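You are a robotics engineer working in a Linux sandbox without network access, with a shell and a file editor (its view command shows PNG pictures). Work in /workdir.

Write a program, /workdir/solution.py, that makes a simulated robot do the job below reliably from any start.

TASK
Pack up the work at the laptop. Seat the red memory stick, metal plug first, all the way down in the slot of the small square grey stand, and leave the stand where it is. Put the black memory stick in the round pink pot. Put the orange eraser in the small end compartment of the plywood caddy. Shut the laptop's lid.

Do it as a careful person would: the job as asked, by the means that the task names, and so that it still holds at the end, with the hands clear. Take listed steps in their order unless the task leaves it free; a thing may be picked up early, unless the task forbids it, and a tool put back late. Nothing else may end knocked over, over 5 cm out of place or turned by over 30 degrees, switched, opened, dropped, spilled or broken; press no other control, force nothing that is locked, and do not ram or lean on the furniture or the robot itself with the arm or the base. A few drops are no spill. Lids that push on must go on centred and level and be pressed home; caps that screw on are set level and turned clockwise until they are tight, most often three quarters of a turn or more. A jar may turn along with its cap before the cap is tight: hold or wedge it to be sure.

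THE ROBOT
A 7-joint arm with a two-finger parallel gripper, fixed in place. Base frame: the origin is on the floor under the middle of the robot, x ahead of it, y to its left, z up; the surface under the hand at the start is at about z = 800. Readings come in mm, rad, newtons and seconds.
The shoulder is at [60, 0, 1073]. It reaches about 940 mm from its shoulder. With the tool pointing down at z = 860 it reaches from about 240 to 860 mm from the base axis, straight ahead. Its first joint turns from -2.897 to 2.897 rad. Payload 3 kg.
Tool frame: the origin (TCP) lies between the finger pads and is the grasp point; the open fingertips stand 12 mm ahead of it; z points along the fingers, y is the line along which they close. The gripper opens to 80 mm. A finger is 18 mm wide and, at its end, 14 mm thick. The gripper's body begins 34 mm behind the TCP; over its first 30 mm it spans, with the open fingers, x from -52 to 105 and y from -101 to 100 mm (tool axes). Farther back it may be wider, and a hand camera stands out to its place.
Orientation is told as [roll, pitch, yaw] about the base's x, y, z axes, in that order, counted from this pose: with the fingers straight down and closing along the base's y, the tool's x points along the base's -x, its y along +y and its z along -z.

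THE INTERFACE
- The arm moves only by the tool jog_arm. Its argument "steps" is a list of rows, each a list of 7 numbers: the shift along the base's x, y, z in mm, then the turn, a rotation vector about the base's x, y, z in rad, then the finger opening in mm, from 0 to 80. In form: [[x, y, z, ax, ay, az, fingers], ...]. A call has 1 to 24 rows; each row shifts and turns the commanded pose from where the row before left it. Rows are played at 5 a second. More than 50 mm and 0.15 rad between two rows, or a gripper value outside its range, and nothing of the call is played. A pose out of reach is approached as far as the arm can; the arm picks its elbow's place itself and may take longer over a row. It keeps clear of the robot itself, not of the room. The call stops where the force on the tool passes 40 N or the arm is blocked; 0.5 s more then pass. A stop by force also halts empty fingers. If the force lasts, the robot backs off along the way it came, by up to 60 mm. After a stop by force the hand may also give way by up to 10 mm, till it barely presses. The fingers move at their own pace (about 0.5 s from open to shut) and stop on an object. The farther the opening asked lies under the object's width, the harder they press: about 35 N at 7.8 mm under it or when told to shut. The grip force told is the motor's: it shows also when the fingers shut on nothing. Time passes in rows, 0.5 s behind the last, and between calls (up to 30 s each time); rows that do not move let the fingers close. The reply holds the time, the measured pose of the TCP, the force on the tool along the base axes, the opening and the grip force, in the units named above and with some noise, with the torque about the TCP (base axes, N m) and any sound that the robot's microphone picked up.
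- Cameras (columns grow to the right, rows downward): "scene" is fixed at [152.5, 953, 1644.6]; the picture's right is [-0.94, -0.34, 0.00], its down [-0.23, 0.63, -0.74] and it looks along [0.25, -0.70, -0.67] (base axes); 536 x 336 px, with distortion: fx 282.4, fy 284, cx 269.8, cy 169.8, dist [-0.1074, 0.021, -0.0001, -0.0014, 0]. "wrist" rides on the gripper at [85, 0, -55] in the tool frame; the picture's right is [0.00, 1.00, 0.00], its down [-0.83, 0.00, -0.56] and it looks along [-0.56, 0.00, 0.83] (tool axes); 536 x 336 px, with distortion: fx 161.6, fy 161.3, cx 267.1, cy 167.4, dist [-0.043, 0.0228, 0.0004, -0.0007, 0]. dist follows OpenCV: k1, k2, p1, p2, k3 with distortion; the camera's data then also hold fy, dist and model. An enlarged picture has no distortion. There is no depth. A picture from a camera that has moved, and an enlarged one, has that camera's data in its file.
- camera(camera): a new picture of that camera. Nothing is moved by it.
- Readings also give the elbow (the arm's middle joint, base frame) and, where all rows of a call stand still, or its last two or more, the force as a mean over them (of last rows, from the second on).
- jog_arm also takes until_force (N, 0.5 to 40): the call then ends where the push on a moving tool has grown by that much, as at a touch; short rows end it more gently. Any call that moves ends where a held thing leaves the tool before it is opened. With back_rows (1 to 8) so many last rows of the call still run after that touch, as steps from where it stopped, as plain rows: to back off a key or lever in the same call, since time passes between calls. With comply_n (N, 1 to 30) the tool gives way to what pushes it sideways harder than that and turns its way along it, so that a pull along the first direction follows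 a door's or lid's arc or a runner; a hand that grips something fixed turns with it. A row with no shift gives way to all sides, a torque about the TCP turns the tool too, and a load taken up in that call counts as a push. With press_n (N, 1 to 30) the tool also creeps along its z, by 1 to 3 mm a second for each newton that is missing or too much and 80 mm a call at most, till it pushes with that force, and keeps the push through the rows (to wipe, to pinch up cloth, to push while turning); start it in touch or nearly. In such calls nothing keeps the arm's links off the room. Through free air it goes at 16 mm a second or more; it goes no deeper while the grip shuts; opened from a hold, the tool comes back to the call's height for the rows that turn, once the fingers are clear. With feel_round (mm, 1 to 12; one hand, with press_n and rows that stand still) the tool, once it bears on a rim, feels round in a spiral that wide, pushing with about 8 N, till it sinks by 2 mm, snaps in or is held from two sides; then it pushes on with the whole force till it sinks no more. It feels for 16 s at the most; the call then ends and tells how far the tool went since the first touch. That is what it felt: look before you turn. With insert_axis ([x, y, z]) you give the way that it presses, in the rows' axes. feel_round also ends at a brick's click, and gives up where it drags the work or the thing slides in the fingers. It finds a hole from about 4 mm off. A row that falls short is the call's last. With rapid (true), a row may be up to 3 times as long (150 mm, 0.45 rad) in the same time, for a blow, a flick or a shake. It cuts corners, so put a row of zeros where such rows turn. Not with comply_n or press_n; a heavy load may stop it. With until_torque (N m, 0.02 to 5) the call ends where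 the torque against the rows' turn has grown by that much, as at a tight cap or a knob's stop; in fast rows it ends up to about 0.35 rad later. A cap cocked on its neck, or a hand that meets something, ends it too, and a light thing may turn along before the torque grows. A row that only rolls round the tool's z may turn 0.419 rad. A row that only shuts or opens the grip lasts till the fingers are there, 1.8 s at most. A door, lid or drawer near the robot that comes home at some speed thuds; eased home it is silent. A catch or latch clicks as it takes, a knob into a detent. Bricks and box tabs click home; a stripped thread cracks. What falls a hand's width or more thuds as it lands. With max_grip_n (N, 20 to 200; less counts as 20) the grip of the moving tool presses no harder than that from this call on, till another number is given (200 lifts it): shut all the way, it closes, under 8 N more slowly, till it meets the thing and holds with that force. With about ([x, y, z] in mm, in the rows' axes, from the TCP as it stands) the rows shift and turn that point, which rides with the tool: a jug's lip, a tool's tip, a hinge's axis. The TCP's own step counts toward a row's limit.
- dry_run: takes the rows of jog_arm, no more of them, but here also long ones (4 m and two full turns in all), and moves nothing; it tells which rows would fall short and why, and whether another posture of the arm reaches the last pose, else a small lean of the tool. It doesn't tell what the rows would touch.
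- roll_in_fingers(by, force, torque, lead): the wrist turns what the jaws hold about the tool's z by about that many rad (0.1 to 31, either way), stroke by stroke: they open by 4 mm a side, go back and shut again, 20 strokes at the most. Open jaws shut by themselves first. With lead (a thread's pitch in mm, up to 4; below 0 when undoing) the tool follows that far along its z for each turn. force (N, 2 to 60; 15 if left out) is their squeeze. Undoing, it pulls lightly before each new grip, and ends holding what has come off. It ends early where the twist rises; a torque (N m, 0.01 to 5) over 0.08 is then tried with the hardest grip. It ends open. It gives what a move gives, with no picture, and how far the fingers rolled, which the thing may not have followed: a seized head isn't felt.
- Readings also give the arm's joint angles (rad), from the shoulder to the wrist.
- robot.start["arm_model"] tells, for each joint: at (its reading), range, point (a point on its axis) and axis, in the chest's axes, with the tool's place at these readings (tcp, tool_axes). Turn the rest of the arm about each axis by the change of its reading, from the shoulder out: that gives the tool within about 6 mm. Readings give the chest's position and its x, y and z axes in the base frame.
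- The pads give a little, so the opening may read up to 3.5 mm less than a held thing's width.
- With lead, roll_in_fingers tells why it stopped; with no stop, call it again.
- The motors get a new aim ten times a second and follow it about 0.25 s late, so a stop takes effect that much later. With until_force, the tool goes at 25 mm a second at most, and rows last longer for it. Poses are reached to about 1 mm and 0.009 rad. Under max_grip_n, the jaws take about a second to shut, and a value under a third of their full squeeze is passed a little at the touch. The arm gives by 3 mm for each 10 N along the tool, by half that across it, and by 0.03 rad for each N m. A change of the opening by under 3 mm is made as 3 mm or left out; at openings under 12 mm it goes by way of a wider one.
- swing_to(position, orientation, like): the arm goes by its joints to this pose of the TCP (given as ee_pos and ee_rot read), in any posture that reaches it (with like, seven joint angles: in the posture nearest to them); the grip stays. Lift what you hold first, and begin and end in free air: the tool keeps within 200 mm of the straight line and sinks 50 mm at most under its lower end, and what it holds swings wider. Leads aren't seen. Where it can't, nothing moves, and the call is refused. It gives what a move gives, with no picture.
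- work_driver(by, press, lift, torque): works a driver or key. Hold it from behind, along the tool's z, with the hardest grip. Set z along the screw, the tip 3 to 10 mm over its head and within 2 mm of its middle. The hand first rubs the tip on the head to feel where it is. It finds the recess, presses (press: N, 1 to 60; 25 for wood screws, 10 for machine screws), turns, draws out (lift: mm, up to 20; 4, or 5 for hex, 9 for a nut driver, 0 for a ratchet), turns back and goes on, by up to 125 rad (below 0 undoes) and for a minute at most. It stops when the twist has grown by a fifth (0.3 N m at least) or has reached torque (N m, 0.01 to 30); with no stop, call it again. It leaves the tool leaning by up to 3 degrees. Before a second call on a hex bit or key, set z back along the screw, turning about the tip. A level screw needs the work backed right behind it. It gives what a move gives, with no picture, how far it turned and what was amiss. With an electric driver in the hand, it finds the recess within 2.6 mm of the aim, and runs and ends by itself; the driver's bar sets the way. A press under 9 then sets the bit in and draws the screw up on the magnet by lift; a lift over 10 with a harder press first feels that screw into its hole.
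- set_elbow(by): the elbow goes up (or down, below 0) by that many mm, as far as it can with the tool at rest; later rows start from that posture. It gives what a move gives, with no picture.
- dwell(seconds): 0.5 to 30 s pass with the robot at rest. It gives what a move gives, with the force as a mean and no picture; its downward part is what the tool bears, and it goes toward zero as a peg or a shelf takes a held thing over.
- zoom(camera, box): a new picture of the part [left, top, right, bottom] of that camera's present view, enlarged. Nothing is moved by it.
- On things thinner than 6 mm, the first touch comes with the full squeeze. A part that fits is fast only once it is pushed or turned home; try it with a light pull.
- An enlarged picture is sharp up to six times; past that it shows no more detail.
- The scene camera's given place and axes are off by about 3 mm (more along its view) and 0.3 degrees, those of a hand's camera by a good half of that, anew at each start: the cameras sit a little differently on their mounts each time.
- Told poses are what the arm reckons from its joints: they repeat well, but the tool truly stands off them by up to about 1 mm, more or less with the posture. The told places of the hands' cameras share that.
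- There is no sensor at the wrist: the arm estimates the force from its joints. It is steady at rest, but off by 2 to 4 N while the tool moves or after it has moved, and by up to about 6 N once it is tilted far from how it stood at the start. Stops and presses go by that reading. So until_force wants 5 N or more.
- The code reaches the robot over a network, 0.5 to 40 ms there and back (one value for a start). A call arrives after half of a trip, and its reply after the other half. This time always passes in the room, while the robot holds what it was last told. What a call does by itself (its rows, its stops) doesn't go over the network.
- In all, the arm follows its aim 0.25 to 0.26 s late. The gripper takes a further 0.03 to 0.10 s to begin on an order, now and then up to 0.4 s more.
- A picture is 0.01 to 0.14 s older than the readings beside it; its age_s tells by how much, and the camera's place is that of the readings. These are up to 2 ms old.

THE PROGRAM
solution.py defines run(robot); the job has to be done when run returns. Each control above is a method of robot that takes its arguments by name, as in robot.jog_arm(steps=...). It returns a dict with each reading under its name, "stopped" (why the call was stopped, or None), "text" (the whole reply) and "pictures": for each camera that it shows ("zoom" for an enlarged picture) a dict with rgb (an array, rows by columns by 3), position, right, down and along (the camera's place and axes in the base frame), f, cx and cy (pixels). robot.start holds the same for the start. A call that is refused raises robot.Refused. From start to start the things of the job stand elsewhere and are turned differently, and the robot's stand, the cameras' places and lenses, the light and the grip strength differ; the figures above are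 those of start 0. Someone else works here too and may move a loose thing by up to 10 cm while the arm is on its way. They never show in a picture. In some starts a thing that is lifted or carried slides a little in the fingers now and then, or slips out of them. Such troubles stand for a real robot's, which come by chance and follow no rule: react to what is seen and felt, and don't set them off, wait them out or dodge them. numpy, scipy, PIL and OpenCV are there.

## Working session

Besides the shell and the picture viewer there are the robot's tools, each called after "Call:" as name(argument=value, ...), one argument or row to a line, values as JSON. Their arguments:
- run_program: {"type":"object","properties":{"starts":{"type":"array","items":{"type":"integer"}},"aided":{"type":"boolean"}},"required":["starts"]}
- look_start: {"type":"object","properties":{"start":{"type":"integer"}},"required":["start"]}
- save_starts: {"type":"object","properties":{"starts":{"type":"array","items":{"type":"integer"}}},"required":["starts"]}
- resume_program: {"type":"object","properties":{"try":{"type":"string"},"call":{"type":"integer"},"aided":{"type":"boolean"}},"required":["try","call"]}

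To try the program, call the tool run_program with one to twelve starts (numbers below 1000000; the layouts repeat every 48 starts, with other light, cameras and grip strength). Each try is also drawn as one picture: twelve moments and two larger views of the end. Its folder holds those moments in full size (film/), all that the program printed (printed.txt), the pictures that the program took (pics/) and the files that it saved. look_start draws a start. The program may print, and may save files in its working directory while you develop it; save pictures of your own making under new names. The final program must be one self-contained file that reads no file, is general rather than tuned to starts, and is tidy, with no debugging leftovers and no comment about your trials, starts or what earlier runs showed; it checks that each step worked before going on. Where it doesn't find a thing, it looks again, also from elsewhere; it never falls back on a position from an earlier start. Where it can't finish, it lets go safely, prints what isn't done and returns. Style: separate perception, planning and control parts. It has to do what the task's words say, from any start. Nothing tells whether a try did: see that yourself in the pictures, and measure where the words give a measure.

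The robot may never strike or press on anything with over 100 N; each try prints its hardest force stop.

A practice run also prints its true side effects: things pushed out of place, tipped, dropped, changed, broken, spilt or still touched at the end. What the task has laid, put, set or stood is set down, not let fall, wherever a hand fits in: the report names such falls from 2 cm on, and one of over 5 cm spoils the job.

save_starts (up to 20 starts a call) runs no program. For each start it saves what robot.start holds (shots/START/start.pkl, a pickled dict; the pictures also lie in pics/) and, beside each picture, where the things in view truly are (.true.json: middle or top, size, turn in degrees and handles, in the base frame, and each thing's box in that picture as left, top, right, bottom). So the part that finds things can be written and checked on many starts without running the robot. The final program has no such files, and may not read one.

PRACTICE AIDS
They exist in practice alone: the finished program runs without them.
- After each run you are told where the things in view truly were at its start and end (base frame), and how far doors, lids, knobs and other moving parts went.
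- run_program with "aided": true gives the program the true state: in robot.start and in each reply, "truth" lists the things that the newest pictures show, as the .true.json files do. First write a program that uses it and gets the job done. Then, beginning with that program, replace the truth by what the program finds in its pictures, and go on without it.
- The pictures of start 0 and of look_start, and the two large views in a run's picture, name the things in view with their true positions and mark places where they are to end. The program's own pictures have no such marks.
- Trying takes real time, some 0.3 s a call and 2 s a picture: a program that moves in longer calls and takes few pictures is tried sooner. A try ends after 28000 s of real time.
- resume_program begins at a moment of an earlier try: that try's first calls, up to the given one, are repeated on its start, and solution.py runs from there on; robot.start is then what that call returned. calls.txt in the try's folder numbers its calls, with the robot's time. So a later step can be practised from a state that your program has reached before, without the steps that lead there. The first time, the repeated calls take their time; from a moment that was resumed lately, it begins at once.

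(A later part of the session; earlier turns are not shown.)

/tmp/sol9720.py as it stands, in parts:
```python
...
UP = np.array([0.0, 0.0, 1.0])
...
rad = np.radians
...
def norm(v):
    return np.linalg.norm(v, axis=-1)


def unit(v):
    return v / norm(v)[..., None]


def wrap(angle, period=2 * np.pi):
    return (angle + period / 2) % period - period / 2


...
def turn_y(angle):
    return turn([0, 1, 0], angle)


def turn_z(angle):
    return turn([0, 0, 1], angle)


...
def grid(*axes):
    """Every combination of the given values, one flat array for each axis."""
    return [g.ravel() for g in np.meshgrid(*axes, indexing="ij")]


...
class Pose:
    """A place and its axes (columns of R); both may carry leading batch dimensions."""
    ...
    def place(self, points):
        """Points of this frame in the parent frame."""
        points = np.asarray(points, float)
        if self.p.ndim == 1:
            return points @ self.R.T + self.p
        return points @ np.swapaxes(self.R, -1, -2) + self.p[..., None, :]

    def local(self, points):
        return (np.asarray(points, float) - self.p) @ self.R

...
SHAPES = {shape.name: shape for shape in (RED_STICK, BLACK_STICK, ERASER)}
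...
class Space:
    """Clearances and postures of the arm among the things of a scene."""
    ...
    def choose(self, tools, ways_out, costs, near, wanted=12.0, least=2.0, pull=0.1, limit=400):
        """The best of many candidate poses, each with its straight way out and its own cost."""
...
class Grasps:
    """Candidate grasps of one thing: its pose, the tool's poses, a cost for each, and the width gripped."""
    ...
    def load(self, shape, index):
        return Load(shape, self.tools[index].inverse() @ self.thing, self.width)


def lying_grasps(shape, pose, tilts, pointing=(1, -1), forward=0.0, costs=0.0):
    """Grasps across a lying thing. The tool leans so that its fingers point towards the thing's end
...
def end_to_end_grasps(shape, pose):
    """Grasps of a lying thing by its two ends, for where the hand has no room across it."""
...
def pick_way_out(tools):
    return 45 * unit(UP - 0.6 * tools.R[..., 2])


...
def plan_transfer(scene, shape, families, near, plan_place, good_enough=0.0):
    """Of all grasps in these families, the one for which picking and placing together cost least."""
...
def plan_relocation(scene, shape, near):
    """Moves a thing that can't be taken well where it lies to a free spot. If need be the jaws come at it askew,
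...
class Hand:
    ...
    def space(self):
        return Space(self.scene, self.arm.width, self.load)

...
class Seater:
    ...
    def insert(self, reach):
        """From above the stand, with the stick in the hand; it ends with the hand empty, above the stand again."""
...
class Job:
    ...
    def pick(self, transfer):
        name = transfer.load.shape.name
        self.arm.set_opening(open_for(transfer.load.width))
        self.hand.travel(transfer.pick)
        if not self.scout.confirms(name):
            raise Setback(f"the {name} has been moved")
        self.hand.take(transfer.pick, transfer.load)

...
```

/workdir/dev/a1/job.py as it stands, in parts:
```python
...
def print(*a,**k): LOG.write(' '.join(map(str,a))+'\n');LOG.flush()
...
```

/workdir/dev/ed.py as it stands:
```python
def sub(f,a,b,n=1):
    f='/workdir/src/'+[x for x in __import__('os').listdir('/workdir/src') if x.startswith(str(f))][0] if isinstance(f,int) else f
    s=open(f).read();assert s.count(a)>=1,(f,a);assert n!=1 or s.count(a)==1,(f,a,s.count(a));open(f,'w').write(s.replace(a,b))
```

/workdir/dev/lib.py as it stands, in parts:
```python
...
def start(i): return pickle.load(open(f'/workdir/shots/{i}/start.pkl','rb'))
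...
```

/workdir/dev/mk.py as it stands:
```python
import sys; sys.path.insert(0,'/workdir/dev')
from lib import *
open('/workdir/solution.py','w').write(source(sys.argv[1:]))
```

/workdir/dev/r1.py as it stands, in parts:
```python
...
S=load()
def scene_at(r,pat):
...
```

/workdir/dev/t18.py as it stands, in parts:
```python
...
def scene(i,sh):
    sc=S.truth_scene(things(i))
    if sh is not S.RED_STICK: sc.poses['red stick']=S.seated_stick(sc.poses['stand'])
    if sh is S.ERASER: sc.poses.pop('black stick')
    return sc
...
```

```bash
cd /workdir/dev && export OMP_NUM_THREADS=1 OPENBLAS_NUM_THREADS=1 && cat > t19.py <<'EOF'
from t18 import *
B=pickle.load(open('/tmp/hard0.pkl','rb'))+pickle.load(open('/tmp/hard1.pkl','rb'))
def e2e(shape,pose,tilts):
    tilt,flip=S.grid(S.rad(tilts),[0,np.pi])
    R=S.turn_z(pose.yaw+np.pi/2+flip)@S.turn_y(tilt)@S.TOOL_DOWN
    tips=pose.place(shape.middle)+(1.5-shape.half[2]+9*np.abs(np.sin(tilt)))[:,None]*S.UP
    return S.Grasps(pose,S.Pose(tips-12*R[...,2],R),0,shape.ends[1]-shape.ends[0])
def test(sc,sh,q,skews,tl,te,margin=18,way=1.0,least=3,fw=0):
    lying=sc.poses[sh.name]
    for skew in S.turn_z(S.rad(skews)):
        pose=S.Pose(lying.place(sh.middle)-skew@lying.R@sh.middle,skew@lying.R)
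        for g in (e2e(sh,pose,te),S.lying_grasps(sh,pose,tl,forward=fw)):
            try: S.Space(sc,min(g.width+margin,80),without=[sh.name]).choose(g.tools,way*S.pick_way_out(g.tools),0,q,wanted=11,least=least);return 1
            except S.NoWay: pass
    return 0
sk=[0,-12,12,-24,24];tl=[0,12,25,42];te=[0,-12,12,-25,25,-40,40]
if __name__=='__main__':
  R=[]
  for i,n,kind,p,Rm,d in B:
    sh=S.SHAPES[n];sc=scene(i,sh);sc.poses[n]=S.Pose(p,Rm);q=np.array(start(i)['joint angles'])
    c=sc.poses['caddy'];mid=sc.poses[n].place(sh.middle)
    r=[test(sc,sh,q,sk,[33,50,58],[-50,50,-58,58,-33,33]),test(sc,sh,q,[-36,36],tl,te),test(sc,sh,q,sk,tl,te,margin=9),test(sc,sh,q,sk,tl,te,way=0.45),
       test(sc,sh,q,sk+[-36,36],tl+[33,50,58],te+[-50,50,-58,58,-33,33],margin=10,way=.45)]
    R.append(r)
    print(i,n,kind,'r %.0f d %.0f'%(np.linalg.norm((mid-S.SHOULDER)[:2]),d),c.local(mid)[:2].round(),round(np.degrees(S.wrap(sc.poses[n].yaw-c.yaw,np.pi))),'wall %.0f'%-sc.poses['bench'].local(mid)[0],r,flush=True)
  print(np.sum(R,0),len(R))
EOF
timeout 570 python3 t19.py
```

```text
0 eraser drop r 670 d 12 [ 102. -114.] -71 wall 219 [0, 1, 0, 0, 1]
0 eraser moved r 645 d 40 [  73. -141.] -79 wall 247 [1, 1, 0, 0, 1]
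4 eraser drop r 853 d 10 [191. -14.] -4 wall 89 [0, 0, 0, 0, 0]
4 eraser moved r 839 d 1 [178. -25.] 18 wall 100 [0, 0, 0, 0, 0]
4 eraser moved r 838 d 1 [169. -24.] 18 wall 99 [0, 0, 0, 0, 0]
4 eraser moved r 830 d 7 [190. -38.] 18 wall 113 [0, 0, 0, 0, 0]
6 eraser drop r 653 d 10 [ 39. 124.] -14 wall 255 [0, 1, 0, 0, 1]
8 eraser drop r 917 d 22 [215.  28.] 28 wall 46 [0, 0, 0, 0, 0]
10 eraser drop r 828 d 1 [150. -48.] -84 wall 175 [0, 0, 0, 0, 0]
10 eraser drop r 874 d 19 [181. -11.] -87 wall 136 [0, 0, 0, 0, 0]
10 eraser drop r 757 d 6 [ 46. -88.] -6 wall 218 [1, 0, 0, 0, 1]
10 eraser drop r 878 d 1 [183.  -7.] -4 wall 132 [0, 0, 0, 0, 0]
12 eraser drop r 897 d 12 [195. -12.] -16 wall 160 [0, 0, 0, 0, 0]
14 eraser drop r 830 d 1 [167.  16.] 30 wall 57 [0, 0, 0, 0, 0]
16 eraser drop r 732 d 16 [ 105. -107.] 25 wall 208 [1, 1, 0, 0, 1]
16 eraser moved r 587 d 3 [ 149. -252.] 66 wall 350 [1, 0, 0, 0, 1]
16 eraser moved r 592 d 3 [ 176. -248.] 66 wall 345 [1, 0, 0, 0, 1]
22 eraser drop r 798 d 1 [144. -18.] 7 wall 91 [0, 0, 0, 0, 0]
22 eraser moved r 829 d 26 [229.  15.] 79 wall 58 [0, 1, 0, 0, 1]
22 eraser moved r 826 d 4 [170.  11.] 79 wall 62 [0, 0, 0, 0, 0]
22 eraser moved r 814 d 39 [205.   0.] 79 wall 73 [1, 1, 0, 0, 1]
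22 eraser moved r 834 d 21 [220.  20.] 79 wall 53 [0, 0, 0, 0, 1]
22 eraser moved r 819 d 36 [233.   4.] 79 wall 69 [1, 1, 0, 0, 1]
22 eraser moved r 820 d 19 [186.   6.] 79 wall 67 [0, 0, 0, 0, 0]
30 eraser drop r 885 d 45 [215. -18.] -71 wall 92 [0, 0, 0, 1, 1]
30 eraser drop r 894 d 1 [172.   3.] -2 wall 71 [0, 0, 0, 0, 0]
30 eraser drop r 885 d 2 [159.  -3.] 27 wall 77 [0, 0, 0, 0, 0]
30 eraser drop r 859 d 2 [155. -29.] -4 wall 103 [0, 0, 0, 0, 0]
30 eraser drop r 883 d 14 [196. -15.] 7 wall 89 [0, 0, 0, 0, 0]
30 eraser drop r 891 d 4 [176.  -1.] 67 wall 75 [0, 0, 0, 0, 0]
30 eraser moved r 881 d 10 [192. -16.] -14 wall 90 [0, 0, 0, 0, 0]
3 eraser drop r 832 d 6 [151. -15.] -89 wall 88 [0, 0, 0, 0, 0]
9 eraser drop r 871 d 41 [220. -25.] -44 wall 98 [1, 0, 0, 1, 1]
11 eraser drop r 595 d 11 [-179.  -37.] 76 wall 338 [0, 0, 0, 0, 0]
11 eraser drop r 596 d 2 [-174.  -27.] 67 wall 333 [0, 0, 0, 0, 0]
11 eraser drop r 550 d 12 [-214.   -1.] 36 wall 372 [1, 1, 1, 0, 1]
11 eraser drop r 576 d 24 [-191.  -15.] -77 wall 350 [0, 1, 0, 0, 1]
13 eraser drop r 828 d 44 [244.  13.] -10 wall 60 [1, 1, 0, 0, 1]
21 eraser drop r 765 d 3 [ 68. -90.] -16 wall 187 [1, 0, 0, 0, 1]
23 black stick drop r 244 d 5 [ 90. 561.] 60 wall 678 [0, 0, 0, 0, 1]
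23 eraser drop r 597 d 5 [-247.  241.] 12 wall 363 [0, 0, 0, 0, 0]
27 eraser drop r 682 d 25 [  33. -108.] 6 wall 239 [0, 0, 0, 1, 1]
27 eraser drop r 659 d 33 [  26. -133.] -52 wall 265 [1, 1, 0, 0, 1]
27 eraser moved r 662 d 26 [  37. -127.] 85 wall 257 [0, 0, 1, 1, 1]
27 eraser moved r 668 d 23 [  23. -124.] 85 wall 256 [0, 0, 1, 1, 1]
31 eraser drop r 734 d 36 [ 149. -135.] 52 wall 292 [0, 0, 0, 0, 0]
31 eraser drop r 732 d 21 [ 114. -121.] 89 wall 277 [0, 0, 0, 0, 0]
31 eraser drop r 721 d 16 [  73. -117.] -76 wall 271 [0, 0, 1, 1, 1]
31 eraser drop r 746 d 6 [ 115. -107.] -66 wall 263 [0, 1, 0, 0, 1]
31 eraser drop r 724 d 44 [ 141. -142.] -44 wall 299 [0, 0, 0, 0, 0]
31 eraser drop r 725 d 30 [ 108. -126.] 37 wall 281 [1, 0, 0, 0, 1]
31 eraser drop r 727 d 24 [ 107. -124.] -56 wall 280 [0, 0, 0, 0, 0]
31 eraser drop r 720 d 21 [  84. -122.] -70 wall 276 [0, 0, 1, 1, 1]
31 eraser drop r 757 d 5 [ 141. -105.] 56 wall 262 [0, 0, 0, 0, 0]
39 black stick drop r 270 d 8 [253. 598.] 73 wall 702 [0, 0, 0, 1, 1]
[13 12  5  8 27] 55
```

```bash
cd /workdir && export OMP_NUM_THREADS=1 OPENBLAS_NUM_THREADS=1 && grep -n "pick_way_out\|end_to_end_grasps" src/*.py && python3 - <<'EOF'
import sys; sys.path.insert(0,'dev')
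from ed import sub
sub(50,'''    """Candidate grasps of one thing: its pose, the tool's poses, a cost for each, and the width gripped."""
    thing: Pose
    tools: Pose
    costs: np.ndarray
    width: float
''','''    """Candidate grasps of one thing: its pose, the tool's poses, a cost for each, the width gripped, and the
    length of the straight way in and out."""
    thing: Pose
    tools: Pose
    costs: np.ndarray
    width: float
    lift: float = 45.0
''')
sub(50,'''def end_to_end_grasps(shape, pose):
    """Grasps of a lying thing by its two ends, for where the hand has no room across it."""
    tilt, flip = grid(rad([0, -12, 12, -25, 25, -40, 40]), [0, np.pi])
''','''def end_to_end_grasps(shape, pose, tilts):
    """Grasps of a lying thing by its two ends, for where the hand has no room across it."""
    tilt, flip = grid(rad(np.union1d(tilts, np.negative(tilts))), [0, np.pi])
''')
sub(50,'''def pick_way_out(tools):
    return 45 * unit(UP - 0.6 * tools.R[..., 2])


''','')
sub(50,'''    return space.choose(tools, pick_way_out(tools), cost, near, wanted=11, least=3)
''','''    return space.choose(tools, grasps.lift * unit(UP - 0.6 * tools.R[..., 2]), cost, near, wanted=11, least=3)
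''')
sub(50,'''    """Moves a thing that can't be taken well where it lies to a free spot. If need be the jaws come at it askew,
    and turn it as they shut."""
    lying, to_middle = scene.poses[shape.name], (shape.holdable[1] - shape.holdable[0]) / 2 - 1
    for skews in ([0], [-12, 12], [-24, 24]):
        families = []
        for skew in turn_z(rad(skews)):
            pose = Pose(lying.place(shape.middle) - skew @ lying.R @ shape.middle, skew @ lying.R)
            families += [lying_grasps(shape, pose, [0], [1], to_middle), end_to_end_grasps(shape, pose),
                         lying_grasps(shape, pose, [12, 25, 42], costs=2.0)]
        with suppress(NoWay):
            return plan_transfer(scene, shape, families, near, plan_lay_down, good_enough=8)
''','''    """Moves a thing that can't be taken well where it lies to a free spot. If need be the jaws come at it askew,
    and turn it as they shut; in the tightest places the hand also leans further and comes in from closer by."""
    lying, to_middle = scene.poses[shape.name], (shape.holdable[1] - shape.holdable[0]) / 2 - 1
    for (tilts, lift), skews in product([([12, 25, 40], 45), ([12, 25, 33, 40, 48], 21)], [[0], [-12, 12], [-24, 24]]):
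        families = []
        for skew in turn_z(rad(skews)):
            pose = Pose(lying.place(shape.middle) - skew @ lying.R @ shape.middle, skew @ lying.R)
            families += [lying_grasps(shape, pose, [0], [1], to_middle), end_to_end_grasps(shape, pose, [0, *tilts]),
                         lying_grasps(shape, pose, tilts, costs=2.0)]
        with suppress(NoWay):
            families = [replace(grasps, lift=lift) for grasps in families]
            return plan_transfer(scene, shape, families, near, plan_lay_down, good_enough=8)
''')
sub(10,'''from functools import cached_property
''','''from functools import cached_property
from itertools import product
''')
EOF
cd dev && cat > t20.py <<'EOF'
from t18 import *
from r1 import scene_at
import r1
sc,last=scene_at('/workdir/runs/038_start87','v047*');t0=time.time()
t=r1.S.plan_relocation(sc,r1.S.BLACK_STICK,np.array([0.87,0.26,-0.15,2.1,0,1.86,-0.34]));print(t.pick.cost,t.place.cost,t.pick.clearance,time.time()-t0)
B=pickle.load(open('/tmp/hard0.pkl','rb'))+pickle.load(open('/tmp/hard1.pkl','rb'));o=[]
for i,n,kind,p,Rm,d in B:
    sh=S.SHAPES[n];sc=scene(i,sh);sc.poses[n]=S.Pose(p,Rm);q=np.array(start(i)['joint angles']);t0=time.time()
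    try: t=S.plan_relocation(sc,sh,q);o.append(f'{t.cost:.0f}({time.time()-t0:.0f}s)')
    except S.NoWay: o.append(f'-({time.time()-t0:.0f}s)')
print(*o)
EOF
timeout 570 python3 t20.py
```

```text
src/50_plan.py:359:def end_to_end_grasps(shape, pose):
src/50_plan.py:373:def pick_way_out(tools):
src/50_plan.py:380:    return space.choose(tools, pick_way_out(tools), cost, near, wanted=11, least=3)
src/50_plan.py:482:            families += [lying_grasps(shape, pose, [0], [1], to_middle), end_to_end_grasps(shape, pose),
6.380051744524334 1.7108047447521226 28.651954993664553 3.4453916549682617
-(1s) -(2s) -(0s) -(0s) -(0s) -(0s) -(1s) -(0s) -(0s) -(0s) 15(3s) -(0s) -(0s) -(0s) 7(2s) 9(1s) 7(2s) -(0s) -(0s) -(0s) -(2s) -(0s) -(0s) -(0s) 13(2s) -(0s) -(0s) -(0s) -(0s) -(0s) -(0s) -(0s) 11(2s) -(1s) -(1s) -(2s) -(1s) -(2s) -(0s) -(2s) -(1s) 13(2s) 16(2s) 11(2s) 16(2s) -(1s) -(1s) -(1s) -(0s) -(1s) -(1s) -(1s) -(1s) -(0s) 10(3s)
```

```bash
cd /workdir && export OMP_NUM_THREADS=1 OPENBLAS_NUM_THREADS=1 && python3 dev/mk.py truth.py dbg.py && wc -l solution.py src/*.py && cat src/63_seat.py
```

```text
  2590 solution.py
   145 src/10_head.py
   130 src/20_robot.py
   153 src/30_things.py
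   165 src/40_view.py
   147 src/41_fit.py
   100 src/42_room.py
   355 src/43_things.py
   667 src/50_plan.py
   104 src/60_arm.py
    93 src/61_hand.py
   145 src/62_scout.py
   108 src/63_seat.py
   147 src/70_job.py
  5049 total


class Seater:
    """Puts the red stick's plug into the slot. The arm doesn't place as finely as the slot asks, so the stick is
    leaned: one corner of its plug dips into the slot, is drawn against the slot's corner, and guides the rest in."""
    INSETS = (1.4, 1.9, 0.9) * 2      # how far inside the slot's corner the plug's is aimed, try by try
    ENTERED, HOME = 1.3, 10.6

    def __init__(self, hand):
        self.hand, self.arm, self.scene = hand, hand.arm, hand.scene

    def insert(self, reach):
        """From above the stand, with the stick in the hand; it ends with the hand empty, above the stand again."""
        self.arm.sounds = ""
        try:
            top = self._feel_top(reach)
            for inset in self.INSETS:
                self._lean_in(SLOT_CORNERS[reach.index], inset)
                if top - self.arm.tool.p[2] > self.ENTERED:
                    break
            else:
                raise NoWay("the plug doesn't go into the slot")
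        except Setback:
            self.hand.move_out(reach)
            raise
        self._push_in(top)
        self.hand.let_go(reach, open_for(self.hand.load.width))
        self.scene.put(RED_STICK.name, seated_stick(self.scene.poses["stand"]))

    def _feel_top(self, reach):
        """Rests the plug on the stand just beyond the slot, as the camera sees it. Tells the tool's height there."""
        stand = self.scene.poses["stand"]
        beyond = -9 * stand.R[:, 1] * np.sign(stand.R[:, 1] @ reach.tool.R[:, 0])
        above = reach.tool.shifted(beyond + (PLUG_LENGTH + 9) * UP)
        free = self.arm.line(above, step=8, until_force=8) and self.arm.shift(-18 * UP, step=1, until_force=6)
        self.hand.check_hold()
        if free:
            raise NoWay("the stand is not under the plug")
        return self.arm.tool.p[2]

    def _lean_in(self, corner, inset):
        """From a touch on the stand's top, one try at the slot; it ends with the plug resting, in the slot or not."""
        stand = self.scene.poses["stand"]
        sight = sight_plug(self.arm.close_up(stand.p, 36), stand, self.hand.load.in_tool)
        if sight is None:
            raise NoWay("the stand is not where it was")
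        stand, tip = sight
        self.scene.put("stand", Pose.flat(*stand.p[:2], TABLE + STAND_HEIGHT, stand.yaw))
        tool_in_tip = Pose.flat(*tip.p, stand.yaw + wrap(tip.yaw - stand.yaw, np.pi)).inverse() @ self.arm.aim

        def go(past, height, lean=1.0, **options):
            """Tells the height that the corner got to."""
            goal = stand @ corner_first(corner, past, height, lean) @ tool_in_tip
            self.arm.line(goal, **options)
            return height + self.arm.aim.p[2] - goal.p[2]

        self.arm.shift(4 * UP)
        go(-inset, 3, step=4)
        height = go(-inset, -2, step=1, until_force=6)
        go(0.7, height - 0.1, step=1)
        height = go(1.1, min(height - 0.3, -2), step=0.7, until_force=7)
        go(0.7, height, lean=0, step=1)
        self.arm.shift(-6 * UP, step=1, until_force=6)
        self.hand.check_hold()

    def _push_in(self, top):
        """Pushes harder and harder until the plug has gone all the way."""
        for force in (15, 24, 32):
            lowest = top - PLUG_LENGTH - force * ARM_GIVE
            self.arm.shift((lowest - self.arm.aim.p[2]) * UP, step=1, until_force=force)
            if top - self.arm.tool.p[2] > self.HOME:
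                return

    def _depth_seen(self):
        """How deep the plug is in, or None if the picture doesn't tell."""
        near = self.scene.poses["stand"].p
        view = self.arm.close_up(near + 10 * UP, 46)
        stand = find_plugged_stand(view, near, 30)
        if stand is None:
            return None
        self.scene.put("stand", stand)
        self.scene.put(RED_STICK.name, seated_stick(stand))
        return plug_depth(view, stand)

    def is_home(self, depth_felt=0.0):
        """Two of three signs have to agree: the plug's snap, its depth as seen, and its depth as felt by a press."""
        signs = ["snap" in self.arm.sounds, (self._depth_seen() or 0) > self.HOME, depth_felt > self.HOME - 1]
        return sum(signs) >= 2

    def press_home(self):
        """Presses a stick that stands over the slot all the way down. Tells False if it hasn't entered the slot."""
        reach = plan_push(self.scene, self.arm.joints)
        self.arm.set_opening(0)
        self.hand.travel(reach)
        planned_for, depth = self.scene.poses["stand"], self._depth_seen()
        if depth is not None and depth < self.ENTERED:
            return False
        reach = replace(reach, tool=reach.tool.shifted(self.scene.poses["stand"].p - planned_for.p))
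        for force in (28, 36):
            self.arm.line(reach.entry)
            self.arm.line(reach.tool.shifted(-(2 + force * ARM_GIVE) * UP), step=1.5, until_force=force)
            depth_felt = PLUG_LENGTH - (self.arm.tool.p[2] - reach.tool.p[2])
            self.hand.move_out(reach)
            if depth_felt > PLUG_LENGTH + 3:
                raise NoWay("the red stick is not under the fingers")
            if self.is_home(depth_felt):
                return True
        raise NoWay("the red stick doesn't go all the way down")
```

```bash
cd /workdir && cat src/70_job.py && cat dev/sum.py dev/dbg.py dev/truth.py
```

```text
# ======================================================================================
# The job
# ======================================================================================

class Job:
    """Each step looks at how things stand and does what is next; it tells True once it has seen its result."""
    ROUNDS = 16

    def __init__(self, robot):
        self.arm, self.scene = Arm(robot), Scene()
        self.hand = Hand(self.arm, self.scene)
        self.scout, self.seater = Scout(self.hand), Seater(self.hand)
        self.relocated = set()

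    def run(self):
        """Tells what is not done, and why."""
        steps = {"the red stick is not seated in its stand": self.seat_red_stick,
                 "the black stick is not in the pot": self.put_black_stick,
                 "the eraser is not in the caddy's end compartment": self.put_eraser,
                 "the laptop's lid is not shut": self.shut_lid}
        try:
            self.scout.survey()
        except NoWay as reason:
            return [f"{what}: {reason}" for what in steps]
        reasons = {what: self.persist(step) for what, step in steps.items()}
        return [f"{what}: {reason}" for what, reason in reasons.items() if reason]

    def persist(self, step):
        """Repeats a step until it is done. Tells why it isn't, or None."""
        reasons = ["its result was not seen"]
        for _ in range(self.ROUNDS):
            try:
                if step():
                    return None
            except (Setback, ValueError, IndexError) as reason:
                reasons.append(str(reason))
                self.free_hand()
                if reasons.count(reasons[-1]) >= {NotFound: 2, NoWay: 5}.get(type(reason), 8):
                    break
        return reasons[-1]

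    def free_hand(self):
        for _ in range(3):
            with suppress(Setback):
                return self.hand.get_empty()
        if self.hand.load:
            with suppress(Setback):
                self.hand.give_up_load()

    # ----- carrying -----

    def pick(self, transfer):
        name = transfer.load.shape.name
        self.arm.set_opening(open_for(transfer.load.width))
        self.hand.travel(transfer.pick)
        if not self.scout.confirms(name):
            raise Setback(f"the {name} has been moved")
        self.hand.take(transfer.pick, transfer.load)

    def pick_for(self, shape, plan, fair_cost):
        """Picks a thing up for a transfer, and tells the place planned. If it lies badly for that, it is only
        moved to a better spot, and None is told."""
        transfer = relocation = None
        with suppress(NoWay):
            transfer = plan(self.scene, self.arm.joints)
        if transfer is None or (transfer.cost > fair_cost and shape.name not in self.relocated):
            with suppress(NoWay):
                relocation = plan_relocation(self.scene, shape, self.arm.joints)
        if transfer is None and relocation is None:
            raise NoWay(f"the hand can't get at the {shape.name}")
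        self.pick(relocation or transfer)
        if relocation:
            self.hand.set_down(relocation.place)
            self.relocated.add(shape.name)
            return None
        return transfer.place

    def bring_to(self, name, place, plan_place):
        """Carries the load to above a thing, following that thing if it has been moved. Tells the place."""
        for _ in range(4):
            self.hand.travel(place)
            if self.scout.confirms(name):
                return place
            self.scout.inspect(name)
            place = plan_place(self.scene, self.hand.load, self.arm.joints)
        raise NoWay(f"the {name} doesn't stay in its place")

    def put_into(self, container, shape, plan, plan_place, fair_cost, extra_opening):
        self.scout.inspect(container)
        self.scout.inspect(shape.name)
        place = self.pick_for(shape, plan, fair_cost)
        if place:
            place = self.bring_to(container, place, plan_place)
            self.hand.move_in(place, slack=10)
            self.hand.let_go(place, self.hand.load.width + extra_opening)

    # ----- the steps -----

    def seat_red_stick(self):
        stick = self.scout.inspect(RED_STICK.name)
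        if not is_upright(stick):
            place = self.pick_for(RED_STICK, plan_red_upright, 22)
            if place:
                self.hand.set_down(place)
            return False
        stand = self.scout.inspect("stand")
        if norm((stick.p - stand.p)[:2]) < 6 and self.seater.press_home():
            return True
        transfer = plan_red_into_stand(self.scene, self.arm.joints)
        self.pick(transfer)
        self.seater.insert(self.bring_to("stand", transfer.place, plan_seat))
        return self.seater.is_home() or self.seater.press_home()

    def put_black_stick(self):
        if self.scout.sees_inside(BLACK_STICK.name, "pot", POT_HEIGHT * UP, 45, stick_in_pot):
            return True
        self.put_into("pot", BLACK_STICK, plan_black_into_pot, plan_into_pot, 22, POT_RELEASE)
        return False

    def put_eraser(self):
        mouth = np.r_[np.mean(COMPARTMENT, 0), CADDY_HEIGHT]
        if self.scout.sees_inside(ERASER.name, "caddy", mouth, 65, eraser_in_caddy):
            return True
        self.put_into("caddy", ERASER, plan_eraser_into_caddy, plan_into_caddy, 20, CADDY_RELEASE)
        return False

    def shut_lid(self):
        self.scout.inspect_laptop()
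        reach, arc = plan_shut_lid(self.scene, self.arm.joints)
        self.arm.set_opening(0)
        self.hand.travel(reach)
        self.hand.move_in(reach, slack=3)
        swept = self.arm.follow(arc[:-1])
        if swept:
            self.arm.line(arc[-1].shifted(-8 * UP), step=0.7, until_force=14)
            self.scene.lid_angle = 0.0
        pressed_down = swept and self.arm.tool.p[2] - arc[-1].p[2] < 3.5
        self.arm.shift(60 * UP)
        self.scout.inspect_laptop()
        return pressed_down and self.scene.lid_angle < rad(8)


def run(robot):
    undone = Job(robot).run()
    print("Not done: " + "; ".join(undone) if undone else "The job is done.")
import sys,glob,re,ast
for r in sorted(glob.glob(f'/workdir/runs/{sys.argv[1]}_*'),key=lambda r:int(r.split('start')[-1])):
    L=open(r+'/log.txt').read().splitlines();o=[];n=sum('sank' in l for l in L)
    for l in L:
        m=re.search(r'inspect_(\w*) err (\[.*\]) (\S+)',l)
        if m:
            e=ast.literal_eval(m[2]);lim={'caddy':5,'laptop_':5,'pot':3}.get(m[1],2.6)
            if sum(x*x for x in e)**.5>lim or abs(float(m[3]))>2.2 or ('lid' in l and float(l.split()[-1]) not in (97,98,99,100,101,102,103) and 'shut_lid DONE' not in L[L.index(l)+1]): o.append(l)
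        elif re.search(r'cost (\d+)\+(\d+)',l):
            a,b=map(int,re.search(r'cost (\d+)\+(\d+)',l).groups());z=int(l.split()[-1])
            if a+b>19 or 'reloc' in l or z>45: o.append(l)
        elif 'depth_seen' in l:
            if l.endswith('None') or float(l.split()[-1])<10.4: o.append(l)
        elif not re.search(r'lean_in|is_home|DONE|let go|entered|heard snap|pushed 1[01]|bench \(|END \[\]|inspect_\w* at ',l): o.append(l)
    print('==',r.split('/')[-1],'tries',n,L[-1] if 'END []' in L[-1] else 'FAILED')
    for l in o[:int(sys.argv[2]) if len(sys.argv)>2 else 14]: print('  ',l[:170])
    if len(o)>14: print('   ...',len(o))

# ---- development only: logging round the real program ----
import pickle,time,traceback,sys
LOG=open('log.txt','w');D=type('D',(),dict(T={},clock=0,n=0,calls=0,job=None,pic=None))
def say(*a): LOG.write(f'[{D.clock:.0f}|{D.calls}] '+' '.join(str(np.round(x,2).tolist()) if isinstance(x,(np.ndarray,float)) else str(x) for x in a)+'\n');LOG.flush()
TN={'red stick':'red memory stick','black stick':'memory stick','stand':'memory stick stand','pot':'printed pot','caddy':'plywood caddy'}
def note(r):
    D.clock=r.get('clock',D.clock);t=r.get('truth')
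    for x in (t['things'] if isinstance(t,dict) else t or []):
        o=D.T.get(x['name'])
        if o and norm(np.array(o['centre'])-x['centre'])>6 and x['name'] not in D.busy and 'lid' not in x['name'] and 'lead' not in x['name'] and 'pliers' not in x['name']: say('MOVED',x['name'],o['centre'],x['centre'])
        D.T[x['name']]=x
D.busy=set()
def patch(cls,name):
    def deco(f):
        old=getattr(cls,name) if cls else globals()[name]
        def new(*a,**k): return f(old,*a,**k)
        setattr(cls,name,new) if cls else globals().__setitem__(name,new)
    return deco
@patch(Arm,'_call')
def _(old,self,control,**kw):
    q0=self.joints
    try: r=old(self,control,**kw)
    except NoWay as e: say('REFUSED',control,self.joints,np.array(kw.get('like',0)),np.array(kw.get('position',0)),e);raise
    D.calls+=1
    if D.job and D.job.hand.load: D.busy.add(TN.get(D.job.hand.load.shape.name,'eraser'))
    note(r)
    if r.get('stopped') and 'as much as was asked' not in r['stopped']: say('STOP',control,r['stopped'][:110],r.get('ft_force'),q0,self.joints,np.array(kw.get('like',0)))
    for l in r.get('text','').splitlines():
        if 'leant' in l: say('LEANT',l,self.joints)
    if r.get('heard'): say('heard',r['heard'])
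    if control in('camera','zoom'):
        f=sys._getframe(2);names=[]
        while f and len(names)<9: names.append(f);f=f.f_back
        fr=[f for f in names if f.f_code.co_name not in('picture','photo','close_up','look_at','new','_','<listcomp>')][0]
        tag=fr.f_code.co_name.strip('_')+'_'+str(fr.f_locals.get('name',fr.f_locals.get('container',''))).split(' ')[0];D.n+=1;l=D.job and D.job.hand.load
        D.pic=f'v{D.n:03d}_{tag}'
        d=dict(pic=list(r['pictures'].values())[0],width=self.width if kw['camera']=='wrist' else None,load=l and (l.shape.name,l.in_tool.p,l.in_tool.R,l.width),
               poses=D.job and {n:(p.p,p.R) for n,p in D.job.scene.poses.items()})
        d['offset']=getattr(self,'camera_offset',np.zeros(3))*(kw['camera']=='wrist')
        if D.T: d['truth']=dict(D.T)
        pickle.dump(d,open(D.pic+'.pkl','wb'))
    return r
def err(name,pose):
    if not D.T or pose is None: return '' if pose is None else f'at {pose.p.round().tolist()} {np.degrees(pose.yaw):.0f}'
    t=truth_scene(list(D.T.values())).poses.get(name)
    if t is None: return 'no truth'
    k=1 if name in SHAPES else 0
    a=np.degrees(wrap(heading(pose.R[:,k])-heading(t.R[:,k]),np.pi if name=='stand' or is_upright(t) and k else 2*np.pi))
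    return f'err {(pose.p-t.p).round(1).tolist()} {0 if name=="pot" else a:.1f}'
@patch(None,'find_loose')
def _(old,view,name,*a):
    p=old(view,name,*a);say(D.pic,'NONE' if p is None else err(name,p));return p
@patch(None,'is_still_at')
def _(old,view,name,*a):
    p=old(view,name,*a);p or say(D.pic,'DOUBT');return p
@patch(None,'find_bench')
def _(old,v):
    p=old(v);say('bench',p and (round(np.degrees(p.yaw),1),round(norm(p.p[:2]))));return p
@patch(None,'find_lid_angle')
def _(old,v,l):
    a=old(v,l);say(D.pic,err('laptop',l),'lid',np.degrees(a));return a
@patch(None,'sight_plug')
def _(old,v,*a):
    r=old(v,*a);arm=D.job.arm
    say(D.pic,r and r[0].local(r[1].p)[:2]*np.sign(r[0].local(v.camera.p)[1]),r and np.degrees(wrap(r[1].yaw-r[0].yaw,np.pi)),'z',arm.tool.p[2],'lag',r and (r[0].R.T@(arm.tool.p-arm.aim.p))[:2]*np.sign(r[0].local(v.camera.p)[1]));return r
@patch(Seater,'_push_in')
def _(old,self,top):
    st=self.scene.poses['stand'];arm=self.arm
    say('entered',top-arm.tool.p[2],'lag',(st.R.T@(arm.tool.p-arm.aim.p))[:2]*np.sign(st.R[:,1]@arm.tool.R[:,0]));r=old(self,top);say('pushed',top-self.arm.tool.p[2],r);return r
@patch(None,'plug_depth')
def _(old,*a):
    r=old(*a);say(D.pic,r);return r
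@patch(Seater,'is_home')
def _(old,self,*a):
    r=old(self,*a);say('is_home' if r and not a else 'PRESSED' if a else 'NOT HOME',*a,self.arm.sounds,r);return r
@patch(Seater,'_lean_in')
def _(old,self,corner,*k):
    z=self.arm.tool.p[2];old(self,corner,*k);say('lean_in',corner,'sank',z-self.arm.tool.p[2])
for n in ('plan_red_upright','plan_red_into_stand','plan_black_into_pot','plan_eraser_into_caddy','plan_relocation'):
    @patch(None,n)
    def _(old,*a,n=n):
        try: t=old(*a)
        except NoWay as e: say(n,'NOWAY',e);raise
        th=t.place.tool@t.load.in_tool
        say(n,'cost %.0f+%.0f gaps %.0f %.0f mid z %.0f'%(t.pick.cost,t.place.cost,t.pick.clearance,t.place.clearance,th.place(t.load.shape.middle)[2]-800));return t
@patch(Hand,'move_in')
def _(old,self,reach,*a,**k):
    r=old(self,reach,*a,**k);r or say('touch at',self.arm.tool.p-reach.tool.p);return r
@patch(Hand,'let_go')
def _(old,self,reach,*a):
    say('let go',self.load.shape.name,self.arm.tool.p-reach.tool.p);return old(self,reach,*a)
@patch(Scout,'inspect')
def _(old,self,name,*a,**k):
    try: return old(self,name,*a,**k)
    finally: D.busy.discard(TN.get(name,name))
for n in ('seat_red_stick','put_black_stick','put_eraser','shut_lid'):
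    @patch(Job,n)
    def _(old,self,n=n):
        try: r=old(self)
        except Exception as e: say(n,'NOWAY',e,'' if isinstance(e,Setback) else traceback.format_exc());raise
        r and say(n,'DONE');return r
def run(robot):
    note(robot.start);D.job=Job(robot);t=time.process_time()
    try: undone=MAIN(D.job)
    except Exception: say(traceback.format_exc());raise
    say('END',undone,'cpu',time.process_time()-t);print(undone or 'done')
MAIN=Job.run
def truth_scene(things,scene=None):
    """Scene from the practice truth (development only)."""
    scene=scene or Scene();T={t['name']:t for t in things};P=scene.poses
    for n,sh in (('red memory stick',RED_STICK),('memory stick',BLACK_STICK)):
        if n in T:
            t=T[n];R=turn_z(rad(t['yaw']+90))@(np.eye(3) if t['tilt']>45 else PLUG_DOWN)
            P[sh.name]=Pose(np.array(t['centre'])-R@sh.middle,R)
    if 'eraser' in T:
        t=T['eraser'];R=turn_z(rad(t['yaw']));P['eraser']=Pose(np.array(t['centre'])-R@ERASER.middle,R)
    for n,k,z in (('memory stick stand','stand',816),('printed pot','pot',800),('plywood caddy','caddy',800)):
        if n in T: P[k]=Pose.flat(*T[n]['centre'][:2],z,rad(T[n]['yaw']))
    if 'laptop lid' in T:
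        L=T['laptop lid'];P['laptop']=Pose.flat(*L['pivot'],np.arctan2(-L['axis'][0],L['axis'][1]));scene.lid_angle=rad(L['now'])
        P['bench']=P['laptop']@Pose.flat(385,0,-12,0)
        if scene.plan is None:
            scene.wall_fittings=[Box.spanning(P['laptop'],(319,376,98),(385,466,196))]+[Box.spanning(P['bench'],(-d,575,a),(0,2000,b)) for a,_,b,d in WALL_BANDS[1:]]
            o=np.array([-500.,-900]);x,y=np.meshgrid(o[0]+5*np.arange(340),o[1]+5*np.arange(420),indexing='ij')
            u,v,_=np.moveaxis(P['laptop'].local(np.stack([x,y,0*x],-1)),-1,0)
            flat=((abs(u-36)<120)&(abs(v-442)<123))|((abs(u-50)<120)&(abs(v-820)<123));low=((abs(u+3)<50)&(abs(v-617)<35))
            tall=(u>175)&(v>570)&(u<385)
            D=lambda m:5*ndimage.distance_transform_edt(~m)
            scene.plan=FloorPlan(o,5.,D(flat|low|tall|(u<-337)|(u>385)),[(D(low),838.),(D(tall),905.),(D((v<-450)&(u>-250)),1400.)])
    return scene
```

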